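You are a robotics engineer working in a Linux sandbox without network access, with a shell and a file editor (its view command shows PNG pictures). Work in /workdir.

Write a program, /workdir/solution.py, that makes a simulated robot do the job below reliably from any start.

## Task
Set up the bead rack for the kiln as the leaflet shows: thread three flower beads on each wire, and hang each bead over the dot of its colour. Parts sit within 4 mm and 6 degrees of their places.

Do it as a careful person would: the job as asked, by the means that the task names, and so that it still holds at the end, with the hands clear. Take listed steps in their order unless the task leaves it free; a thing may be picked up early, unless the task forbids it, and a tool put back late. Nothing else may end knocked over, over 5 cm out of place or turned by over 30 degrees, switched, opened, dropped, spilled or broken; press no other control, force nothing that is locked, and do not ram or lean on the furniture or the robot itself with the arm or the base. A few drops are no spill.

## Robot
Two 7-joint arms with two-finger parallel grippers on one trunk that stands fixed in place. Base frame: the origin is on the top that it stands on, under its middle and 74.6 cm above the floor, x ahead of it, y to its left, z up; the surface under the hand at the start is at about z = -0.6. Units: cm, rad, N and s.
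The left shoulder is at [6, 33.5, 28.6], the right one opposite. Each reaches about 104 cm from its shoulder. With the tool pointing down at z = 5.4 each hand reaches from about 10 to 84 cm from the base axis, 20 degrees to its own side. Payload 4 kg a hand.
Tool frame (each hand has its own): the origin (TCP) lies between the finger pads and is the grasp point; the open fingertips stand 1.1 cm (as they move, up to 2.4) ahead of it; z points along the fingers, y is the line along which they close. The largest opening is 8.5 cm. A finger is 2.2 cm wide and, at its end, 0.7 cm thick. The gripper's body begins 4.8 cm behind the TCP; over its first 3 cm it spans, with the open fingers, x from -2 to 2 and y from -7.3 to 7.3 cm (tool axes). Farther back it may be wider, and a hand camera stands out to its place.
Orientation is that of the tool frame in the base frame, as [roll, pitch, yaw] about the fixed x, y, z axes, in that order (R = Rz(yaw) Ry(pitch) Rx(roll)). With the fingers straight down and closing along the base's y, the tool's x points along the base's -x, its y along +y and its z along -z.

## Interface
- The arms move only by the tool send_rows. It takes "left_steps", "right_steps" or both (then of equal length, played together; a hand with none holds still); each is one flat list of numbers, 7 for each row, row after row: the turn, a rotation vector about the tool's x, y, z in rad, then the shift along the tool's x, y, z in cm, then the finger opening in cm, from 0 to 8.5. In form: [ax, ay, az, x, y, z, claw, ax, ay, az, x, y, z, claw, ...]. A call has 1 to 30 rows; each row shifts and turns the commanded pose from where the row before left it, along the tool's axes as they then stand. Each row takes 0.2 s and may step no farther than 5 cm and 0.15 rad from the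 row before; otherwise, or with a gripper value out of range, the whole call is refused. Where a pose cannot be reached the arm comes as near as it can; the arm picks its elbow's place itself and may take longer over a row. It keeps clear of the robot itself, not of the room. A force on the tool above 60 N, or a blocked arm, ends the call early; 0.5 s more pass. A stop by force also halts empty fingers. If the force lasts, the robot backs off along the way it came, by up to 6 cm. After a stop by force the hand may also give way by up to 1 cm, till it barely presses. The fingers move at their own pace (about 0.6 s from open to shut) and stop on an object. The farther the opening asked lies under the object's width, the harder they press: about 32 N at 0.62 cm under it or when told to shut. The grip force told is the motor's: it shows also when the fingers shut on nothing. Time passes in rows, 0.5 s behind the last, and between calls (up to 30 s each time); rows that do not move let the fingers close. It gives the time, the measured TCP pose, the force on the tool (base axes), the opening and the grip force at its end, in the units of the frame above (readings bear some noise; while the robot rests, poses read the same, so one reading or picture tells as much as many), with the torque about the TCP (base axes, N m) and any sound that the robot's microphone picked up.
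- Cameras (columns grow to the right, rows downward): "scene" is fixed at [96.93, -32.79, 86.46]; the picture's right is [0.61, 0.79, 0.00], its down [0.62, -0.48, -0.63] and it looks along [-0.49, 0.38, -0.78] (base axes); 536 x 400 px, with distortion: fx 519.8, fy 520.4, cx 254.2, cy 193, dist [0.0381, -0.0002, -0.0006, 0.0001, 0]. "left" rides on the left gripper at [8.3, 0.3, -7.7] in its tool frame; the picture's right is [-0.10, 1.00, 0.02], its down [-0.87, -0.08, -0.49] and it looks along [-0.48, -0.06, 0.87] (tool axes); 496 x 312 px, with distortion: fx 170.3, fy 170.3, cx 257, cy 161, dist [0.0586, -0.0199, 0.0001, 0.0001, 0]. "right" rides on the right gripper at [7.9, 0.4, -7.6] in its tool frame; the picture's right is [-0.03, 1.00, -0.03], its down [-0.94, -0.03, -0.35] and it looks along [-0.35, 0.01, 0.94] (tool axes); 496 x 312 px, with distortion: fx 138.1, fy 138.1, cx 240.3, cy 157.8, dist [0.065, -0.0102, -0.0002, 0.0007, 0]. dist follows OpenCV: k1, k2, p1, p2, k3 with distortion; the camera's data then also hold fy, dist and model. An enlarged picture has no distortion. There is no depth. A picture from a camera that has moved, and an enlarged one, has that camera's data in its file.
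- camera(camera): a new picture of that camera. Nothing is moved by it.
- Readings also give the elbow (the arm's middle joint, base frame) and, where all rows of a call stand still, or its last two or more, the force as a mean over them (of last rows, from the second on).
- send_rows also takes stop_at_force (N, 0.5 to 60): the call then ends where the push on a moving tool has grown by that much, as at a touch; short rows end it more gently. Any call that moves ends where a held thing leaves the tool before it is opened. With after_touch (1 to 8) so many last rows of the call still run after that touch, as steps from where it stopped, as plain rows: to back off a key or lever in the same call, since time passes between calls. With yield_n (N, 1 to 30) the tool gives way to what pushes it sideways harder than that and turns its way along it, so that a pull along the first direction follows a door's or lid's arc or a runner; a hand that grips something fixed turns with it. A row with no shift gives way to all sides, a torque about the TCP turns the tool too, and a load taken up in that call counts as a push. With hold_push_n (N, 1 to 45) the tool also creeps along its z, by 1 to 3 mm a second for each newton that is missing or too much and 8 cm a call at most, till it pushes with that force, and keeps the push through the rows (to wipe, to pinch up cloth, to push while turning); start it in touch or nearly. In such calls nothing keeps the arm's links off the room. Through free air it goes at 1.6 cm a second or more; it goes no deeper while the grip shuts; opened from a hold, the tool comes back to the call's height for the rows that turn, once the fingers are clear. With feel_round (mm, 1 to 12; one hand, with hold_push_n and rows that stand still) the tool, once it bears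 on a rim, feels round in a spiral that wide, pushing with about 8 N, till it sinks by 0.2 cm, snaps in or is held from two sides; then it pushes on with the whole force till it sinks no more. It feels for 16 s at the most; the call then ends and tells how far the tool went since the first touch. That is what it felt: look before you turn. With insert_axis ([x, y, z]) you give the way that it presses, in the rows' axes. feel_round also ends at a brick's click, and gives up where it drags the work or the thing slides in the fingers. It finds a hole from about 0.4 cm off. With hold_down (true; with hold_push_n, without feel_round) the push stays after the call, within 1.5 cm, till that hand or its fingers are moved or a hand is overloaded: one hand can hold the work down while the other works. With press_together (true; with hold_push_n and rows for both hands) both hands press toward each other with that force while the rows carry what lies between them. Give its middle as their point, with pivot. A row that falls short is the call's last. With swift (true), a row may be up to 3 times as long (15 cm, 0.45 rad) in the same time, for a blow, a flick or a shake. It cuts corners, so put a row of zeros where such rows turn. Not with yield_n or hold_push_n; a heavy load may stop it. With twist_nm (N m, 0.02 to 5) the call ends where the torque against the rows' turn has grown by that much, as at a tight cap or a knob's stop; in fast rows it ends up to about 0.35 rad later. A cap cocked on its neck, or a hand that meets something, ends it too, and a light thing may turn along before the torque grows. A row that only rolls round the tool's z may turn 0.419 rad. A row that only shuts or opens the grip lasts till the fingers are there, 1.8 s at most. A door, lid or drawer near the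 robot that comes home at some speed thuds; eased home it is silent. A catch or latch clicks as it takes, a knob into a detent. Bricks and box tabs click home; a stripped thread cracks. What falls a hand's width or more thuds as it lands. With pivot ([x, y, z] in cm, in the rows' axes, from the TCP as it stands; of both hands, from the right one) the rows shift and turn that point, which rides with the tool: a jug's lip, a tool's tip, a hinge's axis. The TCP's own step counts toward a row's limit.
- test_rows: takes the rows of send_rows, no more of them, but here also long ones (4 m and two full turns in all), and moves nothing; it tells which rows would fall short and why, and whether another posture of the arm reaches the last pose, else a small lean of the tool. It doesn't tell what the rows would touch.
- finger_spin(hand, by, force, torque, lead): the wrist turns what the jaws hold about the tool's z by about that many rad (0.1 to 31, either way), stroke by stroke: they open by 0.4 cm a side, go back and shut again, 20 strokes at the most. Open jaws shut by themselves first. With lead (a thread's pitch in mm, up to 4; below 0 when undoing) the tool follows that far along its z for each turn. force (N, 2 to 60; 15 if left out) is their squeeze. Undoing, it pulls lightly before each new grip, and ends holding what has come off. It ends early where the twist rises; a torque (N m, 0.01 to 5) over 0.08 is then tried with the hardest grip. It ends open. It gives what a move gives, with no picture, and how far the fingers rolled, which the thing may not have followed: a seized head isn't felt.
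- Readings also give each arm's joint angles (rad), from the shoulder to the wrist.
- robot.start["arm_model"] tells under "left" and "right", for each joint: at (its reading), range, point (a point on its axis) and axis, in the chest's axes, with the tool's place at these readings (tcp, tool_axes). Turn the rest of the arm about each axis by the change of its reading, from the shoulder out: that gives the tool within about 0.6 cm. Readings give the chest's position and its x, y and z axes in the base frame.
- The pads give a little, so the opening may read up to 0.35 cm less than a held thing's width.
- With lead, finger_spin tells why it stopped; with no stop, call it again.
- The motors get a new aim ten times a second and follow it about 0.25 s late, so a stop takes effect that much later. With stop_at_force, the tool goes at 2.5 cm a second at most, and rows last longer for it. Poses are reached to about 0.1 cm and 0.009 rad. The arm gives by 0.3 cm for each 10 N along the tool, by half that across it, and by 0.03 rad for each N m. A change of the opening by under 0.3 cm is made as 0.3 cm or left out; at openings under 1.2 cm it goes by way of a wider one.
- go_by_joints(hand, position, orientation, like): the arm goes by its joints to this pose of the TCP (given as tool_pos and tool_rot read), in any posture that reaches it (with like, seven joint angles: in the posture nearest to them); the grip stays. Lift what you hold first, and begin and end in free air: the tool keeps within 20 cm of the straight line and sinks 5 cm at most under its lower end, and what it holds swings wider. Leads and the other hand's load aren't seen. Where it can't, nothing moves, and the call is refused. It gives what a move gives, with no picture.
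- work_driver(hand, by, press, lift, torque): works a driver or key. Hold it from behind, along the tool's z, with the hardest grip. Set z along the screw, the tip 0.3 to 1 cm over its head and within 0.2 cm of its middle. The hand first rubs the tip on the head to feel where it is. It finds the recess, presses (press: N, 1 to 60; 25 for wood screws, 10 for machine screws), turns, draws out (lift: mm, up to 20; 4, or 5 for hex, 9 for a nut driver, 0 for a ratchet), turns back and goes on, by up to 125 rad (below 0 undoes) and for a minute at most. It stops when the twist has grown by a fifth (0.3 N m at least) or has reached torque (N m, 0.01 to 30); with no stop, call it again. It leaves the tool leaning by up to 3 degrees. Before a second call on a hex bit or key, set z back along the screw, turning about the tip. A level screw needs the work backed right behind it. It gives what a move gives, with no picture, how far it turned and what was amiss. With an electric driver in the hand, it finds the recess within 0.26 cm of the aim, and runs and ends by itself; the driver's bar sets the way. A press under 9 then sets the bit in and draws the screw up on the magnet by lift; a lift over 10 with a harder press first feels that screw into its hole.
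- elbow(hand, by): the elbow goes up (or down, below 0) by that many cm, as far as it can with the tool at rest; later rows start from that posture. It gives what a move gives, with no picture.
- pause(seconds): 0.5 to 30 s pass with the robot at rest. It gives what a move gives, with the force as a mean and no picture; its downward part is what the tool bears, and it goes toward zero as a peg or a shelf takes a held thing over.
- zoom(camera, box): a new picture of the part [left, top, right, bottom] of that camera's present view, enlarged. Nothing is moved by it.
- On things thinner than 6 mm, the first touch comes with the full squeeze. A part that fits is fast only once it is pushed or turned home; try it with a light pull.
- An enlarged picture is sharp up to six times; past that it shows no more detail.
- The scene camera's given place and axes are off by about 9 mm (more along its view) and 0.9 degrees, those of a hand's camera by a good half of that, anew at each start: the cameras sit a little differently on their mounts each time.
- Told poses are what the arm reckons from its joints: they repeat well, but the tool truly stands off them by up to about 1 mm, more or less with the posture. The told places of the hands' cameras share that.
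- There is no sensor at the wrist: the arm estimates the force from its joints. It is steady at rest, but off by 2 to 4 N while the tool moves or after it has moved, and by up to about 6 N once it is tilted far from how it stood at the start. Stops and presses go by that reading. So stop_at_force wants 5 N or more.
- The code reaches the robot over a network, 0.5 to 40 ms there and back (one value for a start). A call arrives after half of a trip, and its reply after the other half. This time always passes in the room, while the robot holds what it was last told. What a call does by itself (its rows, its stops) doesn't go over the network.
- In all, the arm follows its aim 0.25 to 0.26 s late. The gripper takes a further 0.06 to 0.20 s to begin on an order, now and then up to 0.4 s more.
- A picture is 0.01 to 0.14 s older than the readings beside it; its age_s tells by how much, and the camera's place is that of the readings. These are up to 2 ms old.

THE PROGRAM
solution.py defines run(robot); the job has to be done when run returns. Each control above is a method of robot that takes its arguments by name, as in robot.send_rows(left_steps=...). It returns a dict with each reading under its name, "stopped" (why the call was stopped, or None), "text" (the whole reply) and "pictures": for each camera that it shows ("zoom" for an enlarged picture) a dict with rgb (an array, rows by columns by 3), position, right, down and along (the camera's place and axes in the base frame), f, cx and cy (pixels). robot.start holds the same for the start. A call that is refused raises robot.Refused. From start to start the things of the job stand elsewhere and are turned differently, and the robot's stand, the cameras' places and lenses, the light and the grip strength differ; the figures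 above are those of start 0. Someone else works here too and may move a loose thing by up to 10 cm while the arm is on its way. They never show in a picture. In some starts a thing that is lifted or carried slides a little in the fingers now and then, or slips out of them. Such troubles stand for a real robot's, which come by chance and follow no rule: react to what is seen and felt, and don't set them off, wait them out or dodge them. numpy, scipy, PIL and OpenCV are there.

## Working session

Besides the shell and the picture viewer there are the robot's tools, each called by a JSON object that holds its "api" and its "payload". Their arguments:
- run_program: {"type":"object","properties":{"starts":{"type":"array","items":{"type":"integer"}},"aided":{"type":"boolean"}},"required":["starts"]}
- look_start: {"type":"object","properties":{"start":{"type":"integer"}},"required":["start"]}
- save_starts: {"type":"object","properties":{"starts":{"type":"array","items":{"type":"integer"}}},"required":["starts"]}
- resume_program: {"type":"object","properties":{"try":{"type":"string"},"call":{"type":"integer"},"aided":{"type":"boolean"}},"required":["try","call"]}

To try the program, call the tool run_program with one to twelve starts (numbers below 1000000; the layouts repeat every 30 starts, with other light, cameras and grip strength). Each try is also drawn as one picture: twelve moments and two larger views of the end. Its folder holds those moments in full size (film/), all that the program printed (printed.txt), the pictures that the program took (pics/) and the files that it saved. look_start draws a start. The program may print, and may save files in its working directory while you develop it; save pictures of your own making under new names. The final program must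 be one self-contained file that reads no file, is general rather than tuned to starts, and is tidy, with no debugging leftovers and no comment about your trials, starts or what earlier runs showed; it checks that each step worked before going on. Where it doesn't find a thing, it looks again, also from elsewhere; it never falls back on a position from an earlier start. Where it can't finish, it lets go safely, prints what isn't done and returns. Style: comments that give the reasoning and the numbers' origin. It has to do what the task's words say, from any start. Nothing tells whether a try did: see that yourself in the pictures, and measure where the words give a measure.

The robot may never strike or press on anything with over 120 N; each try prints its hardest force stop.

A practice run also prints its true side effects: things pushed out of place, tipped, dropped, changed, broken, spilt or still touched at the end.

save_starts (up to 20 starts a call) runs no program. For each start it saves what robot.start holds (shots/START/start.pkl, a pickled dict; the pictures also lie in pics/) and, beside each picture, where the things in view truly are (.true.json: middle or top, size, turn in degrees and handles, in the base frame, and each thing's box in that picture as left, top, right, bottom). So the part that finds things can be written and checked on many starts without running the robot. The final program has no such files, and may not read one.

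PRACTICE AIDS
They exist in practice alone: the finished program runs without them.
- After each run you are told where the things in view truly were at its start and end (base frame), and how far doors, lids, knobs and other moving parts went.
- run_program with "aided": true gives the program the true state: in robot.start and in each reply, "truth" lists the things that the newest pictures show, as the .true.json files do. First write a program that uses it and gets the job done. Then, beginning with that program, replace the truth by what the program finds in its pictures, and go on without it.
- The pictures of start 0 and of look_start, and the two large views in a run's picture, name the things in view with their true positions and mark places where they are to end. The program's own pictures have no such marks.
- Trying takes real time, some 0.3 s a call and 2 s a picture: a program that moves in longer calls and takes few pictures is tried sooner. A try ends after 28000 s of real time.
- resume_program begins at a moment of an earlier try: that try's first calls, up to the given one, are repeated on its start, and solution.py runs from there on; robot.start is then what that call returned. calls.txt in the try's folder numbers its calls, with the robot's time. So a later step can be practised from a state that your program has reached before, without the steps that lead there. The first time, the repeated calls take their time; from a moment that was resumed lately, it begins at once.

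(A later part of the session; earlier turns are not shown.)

```bash
cd /workdir && cat src/40_bench*
```

```text
class Bench:
    """What is known to stand where, and the means to move and look about among it."""

    def __init__(self, robot):
        readings = dict(robot.start)
        self.left, self.right = Hand(robot, "left", readings), Hand(robot, "right", readings)
        self.scene = Camera(robot, "scene")
        self.board = self.rack = self.palette = None    # the board stays; the foot might be moved
        self.parts = []         # all that have been seen and are in no hand

    def all(self, kind, stuff=None):
        return [part for part in self.parts if isinstance(part, kind) and stuff in (None, part.stuff)]

    def other(self, hand):
        return self.left if hand is self.right else self.right

    # --- Room for the hands

    def floor(self, points):
        """The height of the bench, board or foot under these points."""
        on_board = np.all(np.abs(self.board.local(points)[..., :2] - BOARD_MIDDLE) < BOARD_HALF, -1)
        on_foot = np.all(np.abs(self.rack.local(points)[..., :2]) < FOOT_HALF, axis=-1)
        height = np.where(on_foot, FOOT_TOP, np.where(on_board, 0, -BOARD_THICK))
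        return self.board.origin[2] + self.board.scale * height

    def obstacles(self, hand, ignoring=()):
        """Points on the edges and tops of all that this hand has to keep clear of."""
        def outline(middle, half, height):
            points = block(*np.column_stack([-half, half]), height)
            return points[np.any(np.abs(points[:, :2]) > half - 0.1, axis=1)] + [*middle, 0]

        board = [outline(BOARD_MIDDLE, BOARD_HALF, 0)]
        foot = [outline([0, 0], FOOT_HALF, FOOT_TOP)]
        for side in (-1, 1):
            board.append(outline(REST_MIDDLE + [side * REST_BAR_U, 0], REST_BAR_HALF, REST_TOP))
            foot.append(outline([side * SLOT_U, 0], RIM_HALF, RIM_TOP))
        # The leaflet is taken to stand as near as it can: right behind the board, or behind the
        # part that is to be picked up.
        leaflet = block((-LEAFLET_SPAN, LEAFLET_SPAN), 0, (0, LEAFLET_HIGH), step=1.5)
        front = min([LEAFLET_FRONT, *(self.board.local(part.centre)[1] - 2 for part in ignoring)])
        leaflet[:, 1] = front - LEAFLET_LEAN * (leaflet[:, 2] + BOARD_THICK)
        parts = [part for part in self.parts if part not in ignoring] + self.other(hand).held()
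        return np.vstack([self.board.place(np.vstack([*board, leaflet])),
                          self.rack.place(np.vstack(foot)), *(part.body() for part in parts)])

    def clearance(self, boxes, pos, axes, points):
        """The gap between a hand and the points; below zero also if it would touch the floor."""
        corners = np.where(block((0, 1), (0, 1), (0, 1), step=1), boxes[:, 1:], boxes[:, :1])
        corners = pos + corners @ axes.T
        if np.any(corners[..., 2] < self.floor(corners) + 0.1):
            return -1.0
        local = (points - pos) @ axes
        local = local[np.all(np.abs(local - [2, 0, -14]) < [10, 10, 19], axis=1)][:, None]
        outside = np.maximum(np.maximum(boxes[:, 0] - local, local - boxes[:, 1]), 0)
        return np.linalg.norm(outside, axis=2).min(initial=2.0)

    def route(self, hand, pos, axes, points, then=()):
        """Poses that lead up, across and down to this one (and allow those that come then),
        or None. It tries the direct way, a higher one, and one by way of the board's front."""
        boxes = hand_boxes(hand.asked, hand.asked)
        start, start_axes = hand.pos, hand.axes
        lowest = np.vstack([[0, 0, fingertip(0)], *(part.body() for part in hand.load)])
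        top = self.board.origin[2] + CLEAR_HEIGHT
        rise, fall = (np.r_[place[:2], max(place[2], top - (lowest @ turned[2]).min())]
                      for place, turned in ((start, start_axes), (pos, axes)))
        high = [np.r_[place[:2], max(rise[2], fall[2]) + 3] for place in (rise, fall)]
        front = self.board.at(np.clip(self.board.local((start + pos) / 2)[0], -15, 15), 6, 22)
        for across in ([(rise, start_axes), (fall, axes)],
                       [(high[0], start_axes), (high[1], axes)],
                       [(rise, start_axes), (front, start_axes), (front, axes), (fall, axes)]):
            poses = [*across, (pos, axes)]
            needed = 0.7 * min(self.clearance(boxes, *pose, points) for pose in across)
            crossing = hand.path(across)[len(hand.path(across[:1])):]
            if (all(self.clearance(boxes, *pose, points) >= needed for pose in crossing)
                    and all(self.clearance(boxes, *pose, points) > 0 for pose in across[1:])
                    and hand.can_follow(hand.path([*poses, *then]))):
                return poses
        return None

    def ranked(self, hand, options, boxes, points, roomy):
        """Of (cost, place, axes), those that the hand reaches and has room for, cheapest first.
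        Each centimetre of room that is lacking costs 10."""
        queue = [(cost, False, index) for index, (cost, _, _) in enumerate(options)]
        heapify(queue)
        while queue:
            cost, checked, index = heappop(queue)
            _, pos, axes = options[index]
            if checked:
                yield pos, axes
            elif hand.reaches(pos, axes):
                gap = self.clearance(boxes, pos, axes, points)
                if gap > roomy / 6:
                    heappush(queue, (cost + 10 * max(roomy - gap, 0), True, index))

    def go(self, hand, options, hover=0.0, boxes=None, ignoring=(), pace=1.0):
        """Goes to the best of the poses that can be had, or to hover above it; gives that pose."""
        if not self.other(hand).load:
            self.park(self.other(hand))
        points = self.obstacles(hand, ignoring)
        boxes = hand_boxes(hand.asked, hand.asked) if boxes is None else boxes
        roomy = GRIP_ROOM if hover else 2.0
        for pos, axes in islice(self.ranked(hand, options, boxes, points, roomy), 60):
            poses = self.route(hand, pos + hover * UP, axes, points, [(pos, axes)])
            if poses:
                hand.follow(poses, pace)
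                return pos, axes
        raise NoWay(f"the {hand.name} hand finds no way to where it is needed")

    def park(self, hand):
        """Ahead of its shoulder and higher than the leaflet, a hand is out of the other's way."""
        pos, axes = np.r_[hand.shoulder[:2] + [40, 3 * hand.side], 31], downward(0)
        if np.linalg.norm(hand.pos - pos) > 2:
            poses = self.route(hand, pos, axes, self.obstacles(hand))
            hand.follow(poses or [(np.r_[hand.pos[:2], pos[2]], hand.axes), (pos, axes)])
            hand.straighten()

    # --- Looking

    def look(self, hand, outline, radius, earlier=(), ignoring=()):
        """A picture of these points, from as nearly above as is handy, with nothing in the way,
        and from another side than the earlier pictures."""
        target = outline.mean(0)
        eye, camera_axes = corrected(*hand.mount, hand.correction)
        half_view = 0.9 * np.array(hand.lens["rgb"].shape[1::-1]) / 2 / hand.lens["f"]
        blockers = self.obstacles(hand, ignoring) - target
        blockers = blockers[(blockers[:, 2] > 2) & (np.linalg.norm(blockers, axis=1) < 25)]
        here, wound = hand.pos, hand.posture(hand.pos, hand.axes)[1]
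        lowest = max(self.board.origin[2] + CLEAR_HEIGHT + 2.5, target[2] + 6)
        options = []
        for heading, lean in product(self.rack.angle + np.arange(12) * np.pi / 6, (0, 0.4, -0.4)):
            axes = downward(heading, lean)
            slants = block((-0.1, 0.5), (-0.8, 0.8), step=0.2) - [np.tan(lean), 0]
            sights = UP + slants @ [level(heading), level(heading + np.pi / 2)]
            near = np.cross(blockers, unit(sights)[:, None])
            hidden = np.linalg.norm(near, axis=2).min(1, initial=9) < 1.5
            alike = [np.linalg.norm(unit(sights) - unit(old.eye - target), axis=1) for old in earlier]
            turning = abs(hand.posture(target + 15 * UP, axes)[1] - wound) / 0.7
            for height in lowest + np.array([0, 6, 13]):
                eyes = target + sights * (height + axes[2] @ eye - target[2])
                rays = (outline - eyes[:, None]) @ axes
                local = rays @ camera_axes
                # The fingers hide what lies more than 33 degrees to their side.
                shown = (np.all(np.abs(local[..., :2]) < half_view * local[..., 2:], axis=2)
                         & (rays[..., 0] > -0.65 * rays[..., 2])).mean(1)
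                places = eyes - axes @ eye
                seconds = np.maximum(np.linalg.norm(places - here, axis=1) / 22, turning)
                costs = (seconds + 30 * (1 - shown) + 6 * np.sum(slants ** 2, axis=1) + 4 * hidden
                         + 3 * abs(lean) + 0.1 * (height - lowest)
                         + sum(30 * np.maximum(0.36 - gap, 0) for gap in alike))
                options += [(cost, pos, axes) for cost, pos in zip(costs, places) if cost < 25]
        self.go(hand, options)
        return hand.look(target, radius)

    def awkward(self, hand, place):
        """How ill a hand is placed for a spot; 45 cm from the shoulder suits it most."""
        return abs(np.linalg.norm((place - hand.shoulder)[:2]) - 45) + 100 * bool(hand.load)

    def free_hand(self, place):
        return min(self.left, self.right, key=lambda hand: self.awkward(hand, place))

    def inspect(self, guess, hand=None):
        """Measures a part from two sides, if need be from a third, and notes it if it is there."""
        hand = hand or self.free_hand(guess.centre)
        self.forget(guess)
        pictures = []
        for _ in range(3):
            pictures.append(self.look(hand, guess.outline(), guess.reach + 1.5, pictures))
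            if len(pictures) > 1:
                part = guess.fitted(pictures, self.palette, *guess.doubt())
                if part.found:
                    return self.note(part.settled(self.floor(part.centre), pictures, self.palette))
                if part.match < 0.6 * part.sure:
                    break
        return None

    def forget(self, *parts):
        self.parts = [part for part in self.parts if part not in parts]

    def note(self, part):
        self.forget(*(known for known in self.parts if known.coincides(part)))
        self.parts.append(part)
        return part

    def sweeps(self, near):
        """Pictures of the whole bench: by the scene camera, by the hands from the nearest spot
        on, and by the hands again from between those spots."""
        yield [self.scene.look(self.board.at(u, 2), 19) for u in (-40, -14, 14, 40)]
        for spots in (block((-42, 42), (-7, 12), 0, step=21), block((-50, 50), (-14, 18), 0, step=20)):
            for spot in sorted(self.board.place(spots), key=lambda spot: np.linalg.norm(spot - near)):
                with suppress(NoWay):
                    yield [self.look(self.free_hand(spot), spot + 10 * np.roll(circle(8), 2, 1), 14)]

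    def search(self, spot, lacking, near):
        """Looks for parts with the spotting function until nothing is lacking, and tells whether
        that came about. lacking gives the stuffs of which parts are still missed."""
        seen, sweeps = [], self.sweeps(near)
        while lacking():
            pictures = next(sweeps, None)
            if pictures is None:
                return False
            for guess in spot(pictures, self.palette, self.board, self.rack):
                tried = sum(old.coincides(guess) for old in seen) > 1
                known = any(part.coincides(guess, 2.0) for part in self.parts)
                if guess.stuff in lacking() and not tried and not known:
                    seen.append(guess)
                    with suppress(NoWay):
                        self.inspect(guess)
        return True

    # --- Finding the foot, and with it the cameras' true places

    def find_foot(self):
        """A first idea of the foot, good to 2 cm. It is the middle of the work, ahead of the robot."""
        middle = np.array([46.0, 0.0, FOOT_TOP])
        for attempt in range(3):
            for camera in (self.scene, self.right, self.left):
                rack, _ = find_dots(camera.look(middle, 22), middle, 30, 0.15)
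                if rack:
                    return rack
            # Clear the scene camera's view, and then bring a hand's camera over the middle.
            for hand in (self.left, self.right):
                aside = 5 if attempt and hand is self.right else 36
                hand.follow([(np.array([44, aside * hand.side, 30]), downward(0))])
        raise Setback("the foot of the rack is nowhere to be seen")

    def sight_dots(self, camera):
        top = self.rack.at(0, 0, FOOT_TOP)
        picture = camera.look(top, 8.5)
        return picture, find_dots(picture, top, 12, 0.05)[1]

    def feel_foot(self, hand):
        """The height of the foot's top, by touching it with shut fingers."""
        top = self.rack.at(0, 0, FOOT_TOP) + fingertip(0) * UP
        hand.asked = 0
        hand.follow([(top + 7 * UP, hand.axes), (top + 2.2 * UP, hand.axes)])
        touched = hand.feel(-4.4 * UP, 0.15)
        height = hand.pos[2] - fingertip(0)
        hand.asked = 8.5
        hand.move_by(10 * UP)
        if not touched:
            raise Setback("the foot was not where it seemed to be")
        return height

    def calibrate(self):
        """The hands' cameras may sit a centimetre off their told places. Seeing the dots from
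        several sides and heights, and feeling the foot, pins down both them and the rack."""
        self.board = self.rack = self.find_foot()
        self.park(self.left)
        self.park(self.right)
        sightings, heights = {self.scene: [self.sight_dots(self.scene)]}, {}
        for hand in (self.left, self.right):
            outward = bearing(self.rack.origin - hand.shoulder)
            sightings[hand] = []
            # Roll of the wrist, height, and where the foot lies in the tool's x and y.
            for roll, z, x, y in ((1.2, 20, 1, 0), (1.2, 13.5, 4, -7), (0, 13.5, 3, 9),
                                  (0, 13.5, 3, -9), (-1.3, 13.5, 4, 6), (-1.3, 9, 3, -2)):
                axes = downward(outward + hand.roll_sense * roll)
                pos = self.rack.origin + z * UP - axes @ [x, y * hand.roll_sense, 0]
                with suppress(NoWay):
                    self.go(hand, [(0, pos, axes)])
                    sightings[hand].append(self.sight_dots(hand))
            if sum(bool(spots) for _, spots in sightings[hand]) < 3:
                raise Setback(f"the {hand.name} camera does not make out the dots")
            heights[hand] = self.feel_foot(hand)
            self.board = self.rack = adjust(self.rack, sightings, heights)
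        hues = [[spots[dot][4:] for seen in sightings.values() for _, spots in seen if dot in spots]
                for dot in range(9)]
        self.palette = Palette(np.array([np.median(own, axis=0) for own in hues]))

    def check_foot(self, camera):
        """Follows the foot if it has been nudged, going by those of its dots that show."""
        top, dots = self.rack.at(0, 0, FOOT_TOP), self.rack.dots() @ [1, 1j, 0]
        seen = round_spots(camera.look(top, 8.5), top, 10, 0.06)[:, :2] @ [1, 1j]
        dot, spot = np.nonzero(np.abs(dots[:, None] - seen) < 1.5)
        if len(dot) >= 4 and np.median(np.abs(dots[dot] - seen[spot])) > 0.25:
            before, after = dots[dot] - top @ [1, 1j, 0], seen[spot]
            angle = np.angle(np.vdot(before - before.mean(), after))
            middle = after.mean() - before.mean() * np.exp(1j * angle)
            self.rack = Rack([middle.real, middle.imag, self.rack.origin[2]],
                             self.rack.angle + angle, self.rack.scale)
```

```bash
cd /workdir && cat src/30_things*
```

```text
class Part:
    """A loose part. Its x axis runs along a plate or wire, and through a bead's hole.

    A part is measured by laying pairs of probes across the edges that a camera would see, and
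    seeking the pose in which most pairs have the part's stuff on their inner side only.
    """

    AXIS = np.array([1.0, 0.0, 0.0])
    landmark = [0, 0, 0]    # the middle of what is measured
    either_way = 0.0        # what an edge counts for when it is brighter outside

    def __init__(self, stuff, scale, centre, axes):
        self.stuff, self.scale, self.centre, self.axes = stuff, scale, centre, axes
        self.match = 0.0

    @property
    def axis(self):
        return self.axes[:, 0]

    @property
    def found(self):
        return self.match > self.sure

    def at(self, points):
        return self.centre + self.scale * np.asarray(points, float) @ self.axes.T

    def posed(self, centre, axes=None):
        return type(self)(self.stuff, self.scale, centre, self.axes if axes is None else axes)

    def coincides(self, other, within=1.0):
        """Whether two sightings can only be of one part."""
        gap = (other.centre - self.centre) * [1, 1, 0.5]
        return other.stuff == self.stuff and np.linalg.norm(gap) < within

    def play(self):
        """The shifts and turns by which a measured part may still be off, or have been nudged."""
        return 0.8 * LEVEL, [0.06 * UP] * (self.reach > BEAD_RADIUS)

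    def settled(self, floor, pictures, palette):
        """The part as it would come to rest, where that is surer than its measured pose."""
        return self

    def fitted(self, pictures, palette, shifts, turns=()):
        """The part in the pose that matches the pictures best. It may lie off the present one by
        any share of each shift and of each turn (a rotation vector), either way."""
        images = [palette.likeness(picture.tones, self.stuff) for picture in pictures]
        freedom = block_diag(np.reshape(shifts, (-1, 3)), np.reshape(turns, (-1, 3)))
        travel = np.linalg.norm(freedom * np.repeat([1, self.reach], 3), axis=1)

        def poses(shares):
            change = np.atleast_2d(shares) @ freedom
            return (self.centre + change[:, :3],
                    Rotation.from_rotvec(change[:, 3:]).as_matrix() @ self.axes)

        def match(shares, gap):
            centres, axes = poses(shares)
            total, count = 0, 0
            for picture, image in zip(pictures, images):
                eyes = (picture.eye - centres)[:, None] @ axes / self.scale
                *pair, weight = self.probes(eyes, gap)
                inner, outer = (centres[:, None] + self.scale * side @ axes.transpose(0, 2, 1)
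                                for side in pair)
                step = np.tanh(2 * (picture.sample(image, inner) - picture.sample(image, outer)))
                step += (1 + self.either_way) * np.maximum(-step, 0) * bool(self.either_way)
                seen = picture.shows(outer)
                total += np.sum(step * weight * seen, axis=1)
                count += np.sum(weight * np.where(seen, 1, 0.3), axis=1)
            return total / count

        # Differential evolution, with the probes closing in on the edges as it settles.
        random = np.random.default_rng(0)
        trials = np.vstack([0 * travel, random.uniform(-1, 1, (300 * len(travel), len(travel)))])
        for gap in np.geomspace(0.4, 0.05, 30):
            # Where the pictures leave it open, the present pose is preferred.
            best = trials[np.argsort(0.02 * np.sum(trials ** 2, 1) - match(trials, gap))[:20]]
            a, b, c = best[random.integers(20, size=(3, 100))]
            jitter = random.normal(size=a.shape) * np.minimum(0.2 * gap / travel, 0.3)
            trials = np.vstack([best, np.clip(a + 0.7 * (b - c) + jitter, -1, 1)])
        found = self.posed(*(each[0] for each in poses(np.median(best, axis=0))))
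        found.match = match(np.median(best, axis=0), 0.15)[0]
        return found


class Bead(Part):
    name, reach, sure, sure_close = "bead", BEAD_RADIUS, 0.62, 0.45

    @property
    def flat(self):
        return abs(self.axis[2]) > np.cos(0.3)      # the axis is measured to 0.2 rad

    def doubt(self):
        return np.diag([1.6, 1.6, 2.0]), 1.6 * self.axes.T[1:]

    def outline(self):
        return self.centre + 2.5 * np.vstack([LEVEL, -LEVEL])

    def settled(self, floor, pictures, palette):
        # A bead may overhang an edge, so the level next above counts as well.
        for height in floor + self.scale * (BEAD_THICK / 2 + np.array([0, BOARD_THICK])):
            if self.flat and abs(self.centre[2] - height) < 0.55:
                lying = self.posed(np.r_[self.centre[:2], height], frame(UP))
                return lying.fitted(pictures, palette, 0.4 * LEVEL)
        return self

    def probes(self, eyes, gap):
        """The outline of a drum with rounded edges, which the petals fill to 0.4 mm but for the
        narrow cuts between them, and the mouth of the hole."""
        rounding, radius, half = 0.35, BEAD_RADIUS, 0.66
        sight = unit(eyes)
        facing = sight[..., :1]
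        near = np.where(facing < 0, -1, 1)
        spokes = circle(32)
        out = near * unit(np.cross(np.cross(self.AXIS, spokes), sight))
        rim = ((radius - rounding) * spokes + rounding * out
               + (half - rounding) * np.tanh(50 * out[..., :1]) * self.AXIS)
        flank = unit(np.cross(self.AXIS, sight)) * np.repeat([[-1], [1]], 4, axis=0)
        side = radius * flank + np.tile([-0.36, -0.12, 0.12, 0.36], 2)[:, None] * self.AXIS
        mouth = BEAD_MOUTH * spokes + near * BEAD_THICK / 2 * self.AXIS
        # The wall between mouth and valleys is only 6 mm wide.
        inner = [rim - gap * out, side - gap * flank, mouth + min(gap, 0.3) * spokes]
        outer = [rim + gap * out, side + gap * flank, mouth - min(gap, 0.3) * spokes]
        square = np.abs(facing[:, 0])
        weight = np.repeat(np.hstack([square ** 0, np.sqrt(1 - square ** 2), square]),
                           [32, 8, 32], axis=1)
        return np.concatenate(inner, 1), np.concatenate(outer, 1), weight

    def body(self):
        return self.at(np.vstack([BEAD_RADIUS * circle(16) + x * self.AXIS for x in (-0.6, 0.6)]))


class Wire(Part):
    name, reach, sure, sure_close = "wire", WIRE_LONG / 2, 0.45, 0.25

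    def doubt(self):
        return self.axes.T * [[3], [1], [1]], self.axes.T[1:] * [[0.15], [0.08]]

    def outline(self):
        return self.at(block((-11, 11), 0, 0, step=5.5))

    def along(self, part):
        """How far along the wire a part is, from its middle."""
        return (part.centre - self.centre) @ self.axis

    def carries(self, bead):
        aside = bead.centre - self.centre - self.along(bead) * self.axis
        return (np.linalg.norm(aside) < 0.7 and abs(self.along(bead)) < self.reach
                and abs(bead.axis @ self.axis) > 0.7)

    def reversed(self):
        return self.posed(self.centre, self.axes * [-1, -1, 1])

    def probes(self, eyes, gap):
        """Both flanks and both ends."""
        line = np.linspace(-9.6, 9.6, 25)[:, None] * self.AXIS
        flank = unit(np.cross(self.AXIS, eyes))
        lines = np.vstack([line, line])
        flanks = flank * np.repeat([[-1], [1]], len(line), axis=0)
        way = np.repeat([[-1], [1]], 3, axis=0) * self.AXIS
        ends = WIRE_LONG / 2 * way + flank * np.tile([-0.1, 0, 0.1], 2)[:, None]
        # Seen aslant, an end's round face bulges out beyond the end of the axis.
        cosine = np.abs(unit(eyes - ends)[..., :1])
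        sine = np.sqrt(np.maximum(1 - cosine ** 2, 0.05))
        ends = ends + way * 0.8 * WIRE_RADIUS * cosine / sine
        inner = [lines + max(WIRE_RADIUS - gap, 0) * flanks, ends - way * gap / sine]
        outer = [lines + (WIRE_RADIUS + gap) * flanks, ends + way * gap / sine]
        return np.concatenate(inner, 1), np.concatenate(outer, 1), np.repeat([1, 2], [50, 6])

    def body(self):
        return self.at(block((-10, 10), (-WIRE_RADIUS, WIRE_RADIUS), WIRE_RADIUS))


class Plate(Part):
    """Its z axis points to the notched edge."""

    name, reach, sure, sure_close = "plate", PLATE_LONG / 2, 0.75, 0.45
    landmark = [0, 0, PLATE_HIGH / 2]
    either_way = 0.5        # the hand's shadow can make it darker than the board

    def doubt(self):
        return np.diag([1.2, 1.2, 1.4]), [0.12 * UP]

    def outline(self):
        return self.at(block((-8, 8), 0, PLATE_HIGH / 2, step=4))

    def probes(self, eyes, gap):
        """The four lands of the notched edge, its ends, and the dark throats of the notches."""
        top, half = PLATE_HIGH / 2, PLATE_THICK / 2
        lands = np.r_[1.1:4:0.7, 6.1, 6.7]
        inner, outer = [], []
        for side in (-1, 1):
            for x in np.r_[lands, -lands]:
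                inner.append([x, side * (half - gap), top])
                outer.append([x, side * (half + gap), top])
            for y in (-0.4, 0, 0.4):
                inner.append([side * (PLATE_LONG / 2 - gap), y, top])
                outer.append([side * (PLATE_LONG / 2 + gap), y, top])
                for x in np.array([-1, 0, 1]) * DOT_PITCH[1]:
                    inner.append([x + side * (NOTCH_THROAT / 2 + gap), y, top - 0.65])
                    outer.append([x + side * max(NOTCH_THROAT / 2 - gap, 0), y, top - 0.65])
        return np.array(inner), np.array(outer), 1.0

    def body(self):
        return self.at(block((-7, 7), (-0.7, 0.7), (-3.3, 3.3), step=0.7))


def disc(radius):
    return cv2.getStructuringElement(cv2.MORPH_ELLIPSE, (2 * round(radius) + 1,) * 2)


def peaks(strength, least, apart):
    """The indices of a map's peaks, strongest first."""
    strength = strength.copy()
    while strength.max() > least:
        index = np.unravel_index(strength.argmax(), strength.shape)
        yield index
        cv2.circle(strength, (int(index[1]), int(index[0])), round(apart), 0, -1)


def bench(rack, height, step):
    """A level grid over all that lies between the leaflet and the bench's front edge."""
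    return sheet(rack.at(0, 2.5, height), rack.u, rack.v, 58, 23, step)


def spot_beads(pictures, palette, board, rack):
    """Bead-sized patches of bead colour, the most distinct first."""
    step = 0.125
    grid = bench(board, 0.4, step)       # midway between beads on the board and beside it
    beads = []
    for colour in COLOURS:
        strength = np.zeros(grid.shape[:2], np.float32)
        for picture in pictures:
            seen = picture.shows(grid).astype(np.uint8)
            left, top, width, height = cv2.boundingRect(seen)
            if min(width, height) < 3 / step:
                continue
            window = np.s_[top:top + height, left:left + width]
            tones = picture.sample(picture.tones, grid[window])
            image = blur(palette.likeness(tones, colour), 1)
            coloured = np.float32(palette.unlike(blur(tones, 1), colour) < 1.1) * seen[window]
            for place in picture.onto(rack.dots(), grid[0, 0, 2]):
                coloured[np.linalg.norm(grid[window] - place, axis=2) < 1.2 * DOT_RADIUS] = 0
            # Fill the hole, then drop what is thinner than a bead that stands on its rim.
            image = cv2.morphologyEx(image, cv2.MORPH_CLOSE, disc(0.6 / step))
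            image = cv2.morphologyEx(image, cv2.MORPH_OPEN, disc(0.4 / step))
            around = np.sort([shift(image, spoke[1:] * 2.1 / step, order=0, mode="nearest")
                              for spoke in circle(12)], axis=0)[-3]
            kernel = np.float32(disc(1.3 / step))
            filled = cv2.filter2D(coloured, -1, kernel / kernel.sum())
            own = np.tanh(image - around) * filled * (filled > 0.35) * seen[window]
            strength[window] = np.maximum(strength[window], blur(own, 0.25 / step))
        for index in peaks(strength, 0.2, 2.2 / step):
            beads.append(Bead(colour, rack.scale, grid[index], frame(UP)))
            beads[-1].match = strength[index]
    return sorted(beads, key=lambda bead: -bead.match)


def spot_bars(pictures, palette, rack, stuff, height, width, profile):
    """Places and axes of level bars of this stuff and width, the most distinct first.
    The profile tells along a bar how bright it is there."""
    step = 0.125
    grid = bench(rack, height, step)
    total, count = np.zeros((2, *grid.shape[:2]), np.float32)
    for picture in pictures:
        image = picture.sample(palette.likeness(picture.tones, stuff), grid)
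        seen = picture.shows(grid)
        total += seen * np.tanh(3 * (blur(image, 0.8) - blur(image, 0.7 * width / step)))
        count += seen
    image = total / np.maximum(count, 1)
    offsets = sheet(np.zeros(3), rack.u, rack.v, 10.5, 10.5, step)
    angles = np.arange(0, np.pi, min(width / 15, 0.05))
    scores = []
    for angle in angles:
        along, across = np.abs(offsets @ level(angle)), np.abs(offsets @ level(angle + np.pi / 2))
        own = profile(along / rack.scale)
        kernel = np.where(across < width / 2, own, -np.maximum(own, 0) * (across < width))
        scores.append(cv2.filter2D(image, -1, np.float32(kernel / np.abs(kernel).sum())))
    strength, best = np.max(scores, axis=0), np.argmax(scores, axis=0)
    bars = []
    for index in peaks(strength, 0.3, 1.3 / step):
        # A bar also matches itself when shifted lengthwise.
        if all(np.any(np.abs((grid[index] - place) @ axes)[:2] > [13, 1.3]) for place, axes in bars):
            bars.append((grid[index], frame(level(angles[best[index]]))))
    return bars[:6]


def spot_plates(pictures, palette, board, rack):
    def profile(along):
        notch = np.abs(wrap(along, DOT_PITCH[1]))
        return ((notch > NOTCH_MOUTH / 2) - 6.0 * (notch < NOTCH_THROAT / 2)) * (along < 7)

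    bars = spot_bars(pictures, palette, board, "wood", PLATE_HIGH, PLATE_THICK, profile)
    plates = [Plate("wood", rack.scale, top - UP * PLATE_HIGH / 2 * rack.scale, axes)
              .fitted(pictures, palette, 0.6 * LEVEL, [0.08 * UP]) for top, axes in bars]
    return sorted((plate for plate in plates if plate.match > 0.62), key=lambda plate: -plate.match)


def spot_wires(pictures, palette, board, rack):
    bars = spot_bars(pictures, palette, board, "steel", 1.0, 2 * WIRE_RADIUS,
                     lambda along: 1.0 * (along < WIRE_LONG / 2))
    wires = [Wire("steel", rack.scale, place, axes)
             .fitted(pictures, palette, axes.T[:2] * [[3], [0.4]], [0.04 * UP]) for place, axes in bars]
    return [wire for wire in wires if wire.found]
```

```bash
cd /workdir && cat src/20_foot*; cat dev/rec.py dev/build.py dev/opt.py dev/ed.py dev/data.py dev/mont.py
```

```text
class Rack:
    """The rack's axes and scale. The origin is on the board's top under the foot's middle."""

    def __init__(self, origin, angle, scale):
        self.origin, self.angle, self.scale = np.array(origin, float), angle, scale
        self.u, self.v = level(angle), level(angle - np.pi / 2)

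    def place(self, points):
        """The base-frame places of full-size rack coordinates."""
        return self.origin + self.scale * (points @ np.array([self.u, self.v, UP]))

    def at(self, u, v, height=0.0):
        return self.place(np.array([u, v, height]))

    def local(self, points):
        return (points - self.origin) @ np.column_stack([self.u, self.v, UP]) / self.scale

    def dots(self):
        """The nine dots, row by row from the robot outward, each row along u."""
        return np.array([self.at(*(DOT_PITCH * [column, row]), FOOT_TOP)
                         for row in (-1, 0, 1) for column in (-1, 0, 1)])


class Palette:
    """The three colours as the dots show them in this light."""

    def __init__(self, dot_hues):
        # Blue is the least red of the three, and yellow is far yellower than pink.
        redness, yellowness = dot_hues.T
        middle = (yellowness.max() + np.median(yellowness)) / 2
        names = np.where(redness < (redness.min() + np.median(redness)) / 2, "blue",
                         np.where(yellowness > middle, "yellow", "pink"))
        self.pattern = names.reshape(3, 3).tolist()
        hues = {name: np.median(dot_hues[names == name], axis=0) for name in COLOURS}
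        # The mix of the three that has the hue of white flecks and of steel.
        self.grey = np.float32(0.42 * hues["blue"] + 0.33 * hues["pink"] + 0.25 * hues["yellow"])
        self.tints = {name: self.tint(hue) for name, hue in hues.items()}

    def tint(self, hue):
        """Hue counted from grey. Shade and grain change yellowness 2.5 times as much as redness."""
        return np.float32(hue - self.grey) * np.float32([1, 0.4])

    def unlike(self, tones, colour):
        """How far hues lie from a bead's: under 1 on the bead, mostly over 1.3 on wood.
        Beads are a trace less red than their dots, and at least 0.6 times as strong in colour."""
        own = self.tints[colour]
        tint, way = self.tint(tones[..., 1:]), unit(own - np.float32([0.035, 0]))
        pale = np.maximum(0.6 * np.linalg.norm(own) - tint @ way, 0)
        return np.hypot(tint @ np.float32([-way[1], way[0]]), pale) / 0.06

    def likeness(self, tones, stuff):
        """An image in which things of this stuff are brighter than all that is round them."""
        if stuff == "wood":     # a plate's top has less shade than the board below
            return 6 * tones[..., 0]
        if stuff == "steel":    # dark and without colour
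            return -1.5 * tones[..., 0] - 6 * np.linalg.norm(self.tint(tones[..., 1:]), axis=-1)
        # A bench can have a bead's very hue, but it is darker.
        return tones[..., 0] - 2 * np.tanh(self.unlike(tones, stuff) ** 2 / 2.5)


def round_spots(picture, middle, half, step):
    """The dot-sized round spots on the level plane through the middle, each as a row of
    x, y, its two pixel coordinates, redness and yellowness."""
    grid = sheet(middle, level(0), level(np.pi / 2), half, half, step)
    hue = blur(picture.sample(picture.tones, grid)[..., 1:].copy(), 0.04 / step + 0.5)
    # A median over 4 cm is the wood's hue, as a dot covers a tenth of that square.
    width = int(2 / step) * 2 + 1
    levels = np.clip(hue * 70 + 90, 0, 255).astype(np.uint8)
    wood = np.dstack([cv2.medianBlur(levels[..., i].copy(), width) for i in (0, 1)])
    contrast = np.linalg.norm(hue - (wood - np.float32(89.5)) / 70, axis=2)
    peak = cv2.dilate(blur(contrast, 0.15 / step), np.ones((width // 3, width // 3)))
    # The palest dot, the pink one, stands out by 0.4; its edge is where half of that is left.
    mask = (contrast > peak / 2) & (peak > 0.17) & picture.shows(grid)
    count, labels, stats, _ = cv2.connectedComponentsWithStats(mask.astype(np.uint8))
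    spots = []
    for label in range(1, count):
        if not 0.5 < stats[label, 4] * step ** 2 / (np.pi * DOT_RADIUS ** 2) < 1.5:
            continue
        inside = labels == label
        points = grid[inside]
        narrow, wide = np.sqrt(np.linalg.eigvalsh(np.cov(points[:, :2].T)))
        filled = len(points) * step ** 2 / (4 * np.pi * narrow * wide + 1e-9)
        if narrow > (0.9 - step) * wide and filled > 0.96 and picture.shows(points, 3).all():
            place = points.mean(0)
            spots.append([*place[:2], *picture.project(place), *np.median(hue[inside], axis=0)])
    return np.reshape(spots, (-1, 6))


def find_dots(picture, middle, half, step, least=7):
    """The rack whose grid of dots the picture shows, and the spot of each dot seen, by number."""
    spots = round_spots(picture, middle, half, step)
    seen = spots[:, 0] + 1j * spots[:, 1]       # as complex numbers, a product scales and turns
    pattern = Rack(np.zeros(3), 0, 1).dots() @ [1, 1j, 0]
    best = None
    for first, second in zip(*np.nonzero(np.abs(np.abs(seen[:, None] - seen) - 4.5) < 0.7)):
        for anchor in pattern[[0, 1, 3, 4, 6, 7]]:
            factor = (seen[second] - seen[first]) / DOT_PITCH[0]
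            gaps = np.abs((seen[first] + (pattern - anchor) * factor)[:, None] - seen)
            dots = np.flatnonzero(gaps.min(1) < 1.0)
            if len(dots) < least or factor.imag < 0:
                continue
            matches = gaps.argmin(1)[dots]
            terms = np.column_stack([pattern[dots], np.ones(len(dots))])
            fit = np.linalg.lstsq(terms, seen[matches], rcond=None)[0]
            # The two pitches differ, so the grid fits worse when turned by a right angle.
            merit = len(dots) - 10 * np.abs(terms @ fit - seen[matches]).mean()
            if best is None or merit > best[0]:
                best = merit, fit, dict(zip(dots, spots[matches]))
    if best is None:
        return None, {}
    _, (factor, centre), found = best
    origin = [centre.real, centre.imag, middle[2] - FOOT_TOP * abs(factor)]
    return Rack(origin, np.angle(factor), abs(factor)), found


def adjust(rack, sightings, heights):
    """Fits the rack and each camera's correction to the dots as seen in several pictures.

    sightings: for each camera a list of (picture, spots by dot). heights: the foot's top as each
    hand felt it. An arm may be off by 1 mm, so each gets that much play in where it sees the foot.
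    """
    sightings = {camera: [seen for seen in own if seen[1]] for camera, own in sightings.items()}
    cameras = list(sightings)
    top = np.mean(list(heights.values()))

    def rack_of(values):
        return Rack([*values[:2], top - FOOT_TOP * values[3]], *values[2:4])

    def misfit(values):
        dots, terms = rack_of(values).dots(), []
        for camera, own in zip(cameras, values[4:].reshape(-1, 8)):
            shifted = dots + [*own[6:], heights.get(camera, top) - top]
            for picture, spots in sightings[camera]:
                seen = np.array(list(spots.values()))[:, 2:4]
                miss = picture.correct(own[:6]).project(shifted[list(spots)]) - seen
                terms.append(miss.ravel() / picture.focal / 0.0015)     # good to 1.5 mrad
            terms.append(own / [0.7, 0.7, 0.7, 0.012, 0.012, 0.012, 0.05, 0.05])    # as specified
        return np.concatenate(terms)

    start = np.r_[rack.origin[:2], rack.angle, rack.scale, np.zeros(8 * len(cameras))]
    values = least_squares(misfit, start, loss="soft_l1", x_scale="jac").x
    for camera, own in zip(cameras, values[4:].reshape(-1, 8)):
        camera.correction = own[:6]
    return rack_of(values)


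import pickle, time, traceback, sys as _sys
class Rec:
    def __init__(s,robot):
        s._r=robot; s.start=robot.start; s.Refused=robot.Refused; s.log=[]; s.tag=''; s.t=0; s.fits=[]; s.notes=[]
    def __getattr__(s,name):
        f=getattr(s._r,name)
        def call(**kw):
            if s.t>LIMIT: raise KeyboardInterrupt('dev time limit')
            r=f(**kw); e={k:v for k,v in r.items() if k not in('pictures',)}
            if name=='zoom':
                e['pic']={k:v for k,v in r['pictures']['zoom'].items() if k!='rgb'}
                e['corr']=_sys._getframe(1).f_locals['self'].correction.copy() if 'self' in _sys._getframe(1).f_locals else None
            e['call']=name; e['kw']=kw; e['tag']=s.tag; e['stack']=_stack(); s.t=r.get('time',s.t); e['t']=s.t
            s.log.append(e)
            return r
        return call
def _stack():
    st=[x.name for x in traceback.extract_stack()[:-2]]
    return st[len(st)-st[::-1].index('run'):]
LIMIT=globals().get('LIMIT',2500)
_pi=Picture.__init__
def _init(s,*a): _pi(s,*a); s.i=len(REC.log)
Picture.__init__=_init
_fit=Part.fitted
def _pk(p): return (type(p).__name__,p.stuff,p.scale,p.centre.copy(),p.axes.copy(),p.match)
def _fitted(s,pics,pal,shifts,turns=()):
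    f=_fit(s,pics,pal,shifts,turns); REC.fits.append(dict(i=len(REC.log),t=REC.t,pics=[p.i for p in pics],a=_pk(s),b=_pk(f),shifts=shifts,turns=turns,stack=_stack())); return f
Part.fitted=_fitted
_ji=Job.__init__
def _jinit(s,r):
    global JOB
    JOB=s; _ji(s,r)
Job.__init__=_jinit
_print=print
def print(*a,**k):
    REC.notes.append((len(REC.log),REC.t,' '.join(map(str,a)))); _print('[%d t=%.0f]'%(len(REC.log),REC.t),*a,**k)
    if len(REC.notes)>globals().get('MAXNOTES',12): raise KeyboardInterrupt('too many setbacks')
_run=run
def run(robot):
    global REC
    REC=rec=Rec(robot); t=time.time()
    try: _run(rec)
    except KeyboardInterrupt as e: _print(e)
    except Exception: _print(''.join(traceback.format_exc().splitlines(True)[-7:]))
    finally:
        st=dict(robot.start); st['pictures']={c:dict(p,rgb=np.zeros_like(p['rgb'][:,:,:1])) for c,p in st.get('pictures',{}).items()}
        J=JOB; ex=dict(corr={c.name:c.correction for c in(J.left,J.right,J.scene)},fits=rec.fits,notes=rec.notes,parts=[_pk(p) for p in J.parts],pal=J.palette and J.palette.__dict__)
        if J.rack: ex['rack']=(J.rack.origin,J.rack.angle,J.rack.scale); ex['board']=(J.board.origin,J.board.angle,J.board.scale)
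        try: ex['end']=robot.camera(camera='scene').get('truth')
        except Exception: pass
        pickle.dump({'start':st,'log':rec.log,'extra':ex},open('log.pkl','wb'))
        _print('real %.0f s cpu %.0f s'%(time.time()-t,time.process_time()))
import sys,glob
# build.py -> final program ; build.py lib -> dev/lib.py only ; build.py dev [extra.py] -> with recorder
src='\n\n'.join(open(f).read().rstrip()+'\n' for f in sorted(glob.glob('/workdir/src/*.py')))
open('/workdir/dev/lib.py','w').write(src)
if sys.argv[1:2]==['dev']:
    for f in sys.argv[2:]: src+='\n\n'+open(f).read()
    src+='\n\n'+open('/workdir/dev/rec.py').read()
if sys.argv[1:2]!=['lib']: open('/workdir/solution.py','w').write(src)
MAXNOTES=4; LIMIT=1200
def sub(f,*prs):
    import glob
    f=glob.glob('/workdir/src/'+f+'*')[0]; s=open(f).read()
    for a,b in zip(prs[::2],prs[1::2]):
        if isinstance(a,tuple):
            assert s.count(a[0])==1,(s.count(a[0]),a[0]); i=s.index(a[0]); j=s.index(a[1],i+1) if a[1] else len(s); s=s[:i]+b+s[j:]; continue
        assert s.count(a)==1,(s.count(a),a)
        s=s.replace(a,b)
    open(f,'w').write(s)
import sys,pickle,glob,json,os,numpy as np,cv2
sys.path.insert(0,'/workdir/dev')
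from lib import *
from mont import mont
class Run:
    def __init__(s,name):
        s.name=name; d=s.dir='/workdir/runs/'+name; P=pickle.load(open(d+'/log.pkl','rb')); s.start=P['start']; s.log=P['log']; s.extra=P['extra'] or {}
        s.rack=Rack(*s.extra['rack']) if 'rack' in s.extra else None
        fs=sorted(glob.glob(d+'/pics/*_zoom.png'),key=lambda f:int(os.path.basename(f).split('_')[0])); s.z=[e for e in s.log if e['call']=='zoom']
        for i,e in enumerate(s.log): e['i']=i+1
        for e,f in zip(s.z[::-1],fs[::-1]): e['file']=f
    def pic(s,e):
        c=e['corr'] if np.any(e['corr']) else s.extra.get('corr',{}).get(e['kw']['camera'],e['corr'])
        p=Picture(dict(e['pic'],rgb=cv2.imread(e['file'])[:,:,::-1].copy()),c); p.e=e; return p
    def tagged(s,tag): return [s.pic(e) for e in s.z if (e['tag']==tag if isinstance(e['tag'],str) else tag in e['tag']['name'])]
def runs(pat='01[01]_*'):
    return [r for r in (Run(os.path.basename(d)) for d in sorted(glob.glob('/workdir/runs/'+pat))) if r.rack]
def bgr(p): return p.rgb[:,:,::-1].copy()

def palette(r):
    f=r.dir+'/pal.pkl'
    if not os.path.exists('/tmp/pal_'+r.name):
        top=r.rack.at(0,0,FOOT_TOP); H={}
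        for p in r.tagged('cal')[:12]:
            for k,s in find_dots(p,top,12,0.05,5)[1].items(): H.setdefault(k,[]).append(s[4:])
        pickle.dump(np.array([np.median(H[k],0) for k in range(9)]),open('/tmp/pal_'+r.name,'wb'))
    return Palette(pickle.load(open('/tmp/pal_'+r.name,'rb')))
def facing(p,X,half=2.2,step=0.042):
    d=unit(X-p.eye); a=unit(np.cross(p.axes[:,1],d)); b=np.cross(d,a); return sheet(X,a,b,half,half,step)
def colour_of(pal,p,X):
    T=p.sample(p.tones,facing(p,X,0.9)); return min(COLOURS,key=lambda c:np.percentile(pal.unlike(T,c),30))
def overlay(p,part,im=None,col=(0,255,0),k=1):
    im=cv2.resize(bgr(p),None,fx=k,fy=k) if im is None else im
    a,b,w=part.probes(((p.eye-part.centre)@part.axes/part.scale)[None,None],0.001)
    for q in p.project(part.at(a.reshape(-1,3))): cv2.circle(im,tuple(np.clip(((q+.5)*k-.5)*16,-1e5,1e5).astype(int).tolist()),14,col,-1,cv2.LINE_AA,4)
    return im
def beadcases():
    for r in runs():
        pal=palette(r); ps=r.tagged('flower')
        for X in sorted({tuple(p.e['tag']['centre']) for p in ps}):
            pp=[p for p in ps if tuple(p.e['tag']['centre'])==X]; yield r,pal,pp,pp[0].e['tag'],np.array(X),colour_of(pal,pp[0],np.array(X))
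import sys,cv2,glob,numpy as np
def mont(ims,cols=3,out='dev/v.png',labels=None,scale=1):
    H=max(i.shape[0] for i in ims);W=max(i.shape[1] for i in ims)
    T=[]
    for k,i in enumerate(ims):
        if i.ndim==2: i=cv2.cvtColor(i,cv2.COLOR_GRAY2BGR)
        o=np.zeros((H,W,3),np.uint8);o[:i.shape[0],:i.shape[1]]=i
        if labels: cv2.putText(o,str(labels[k]),(3,14),0,0.5,(0,255,255),1)
        T.append(o)
    while len(T)%cols:T.append(np.zeros((H,W,3),np.uint8))
    M=np.vstack([np.hstack(T[r:r+cols]) for r in range(0,len(T),cols)])
    if scale!=1: M=cv2.resize(M,None,fx=scale,fy=scale,interpolation=cv2.INTER_AREA)
    cv2.imwrite(out,M)
if __name__=='__main__':
    fs=sys.argv[2:]
    mont([cv2.imread(f) for f in fs],int(sys.argv[1]),labels=[f.split('/')[-1] for f in fs])
```

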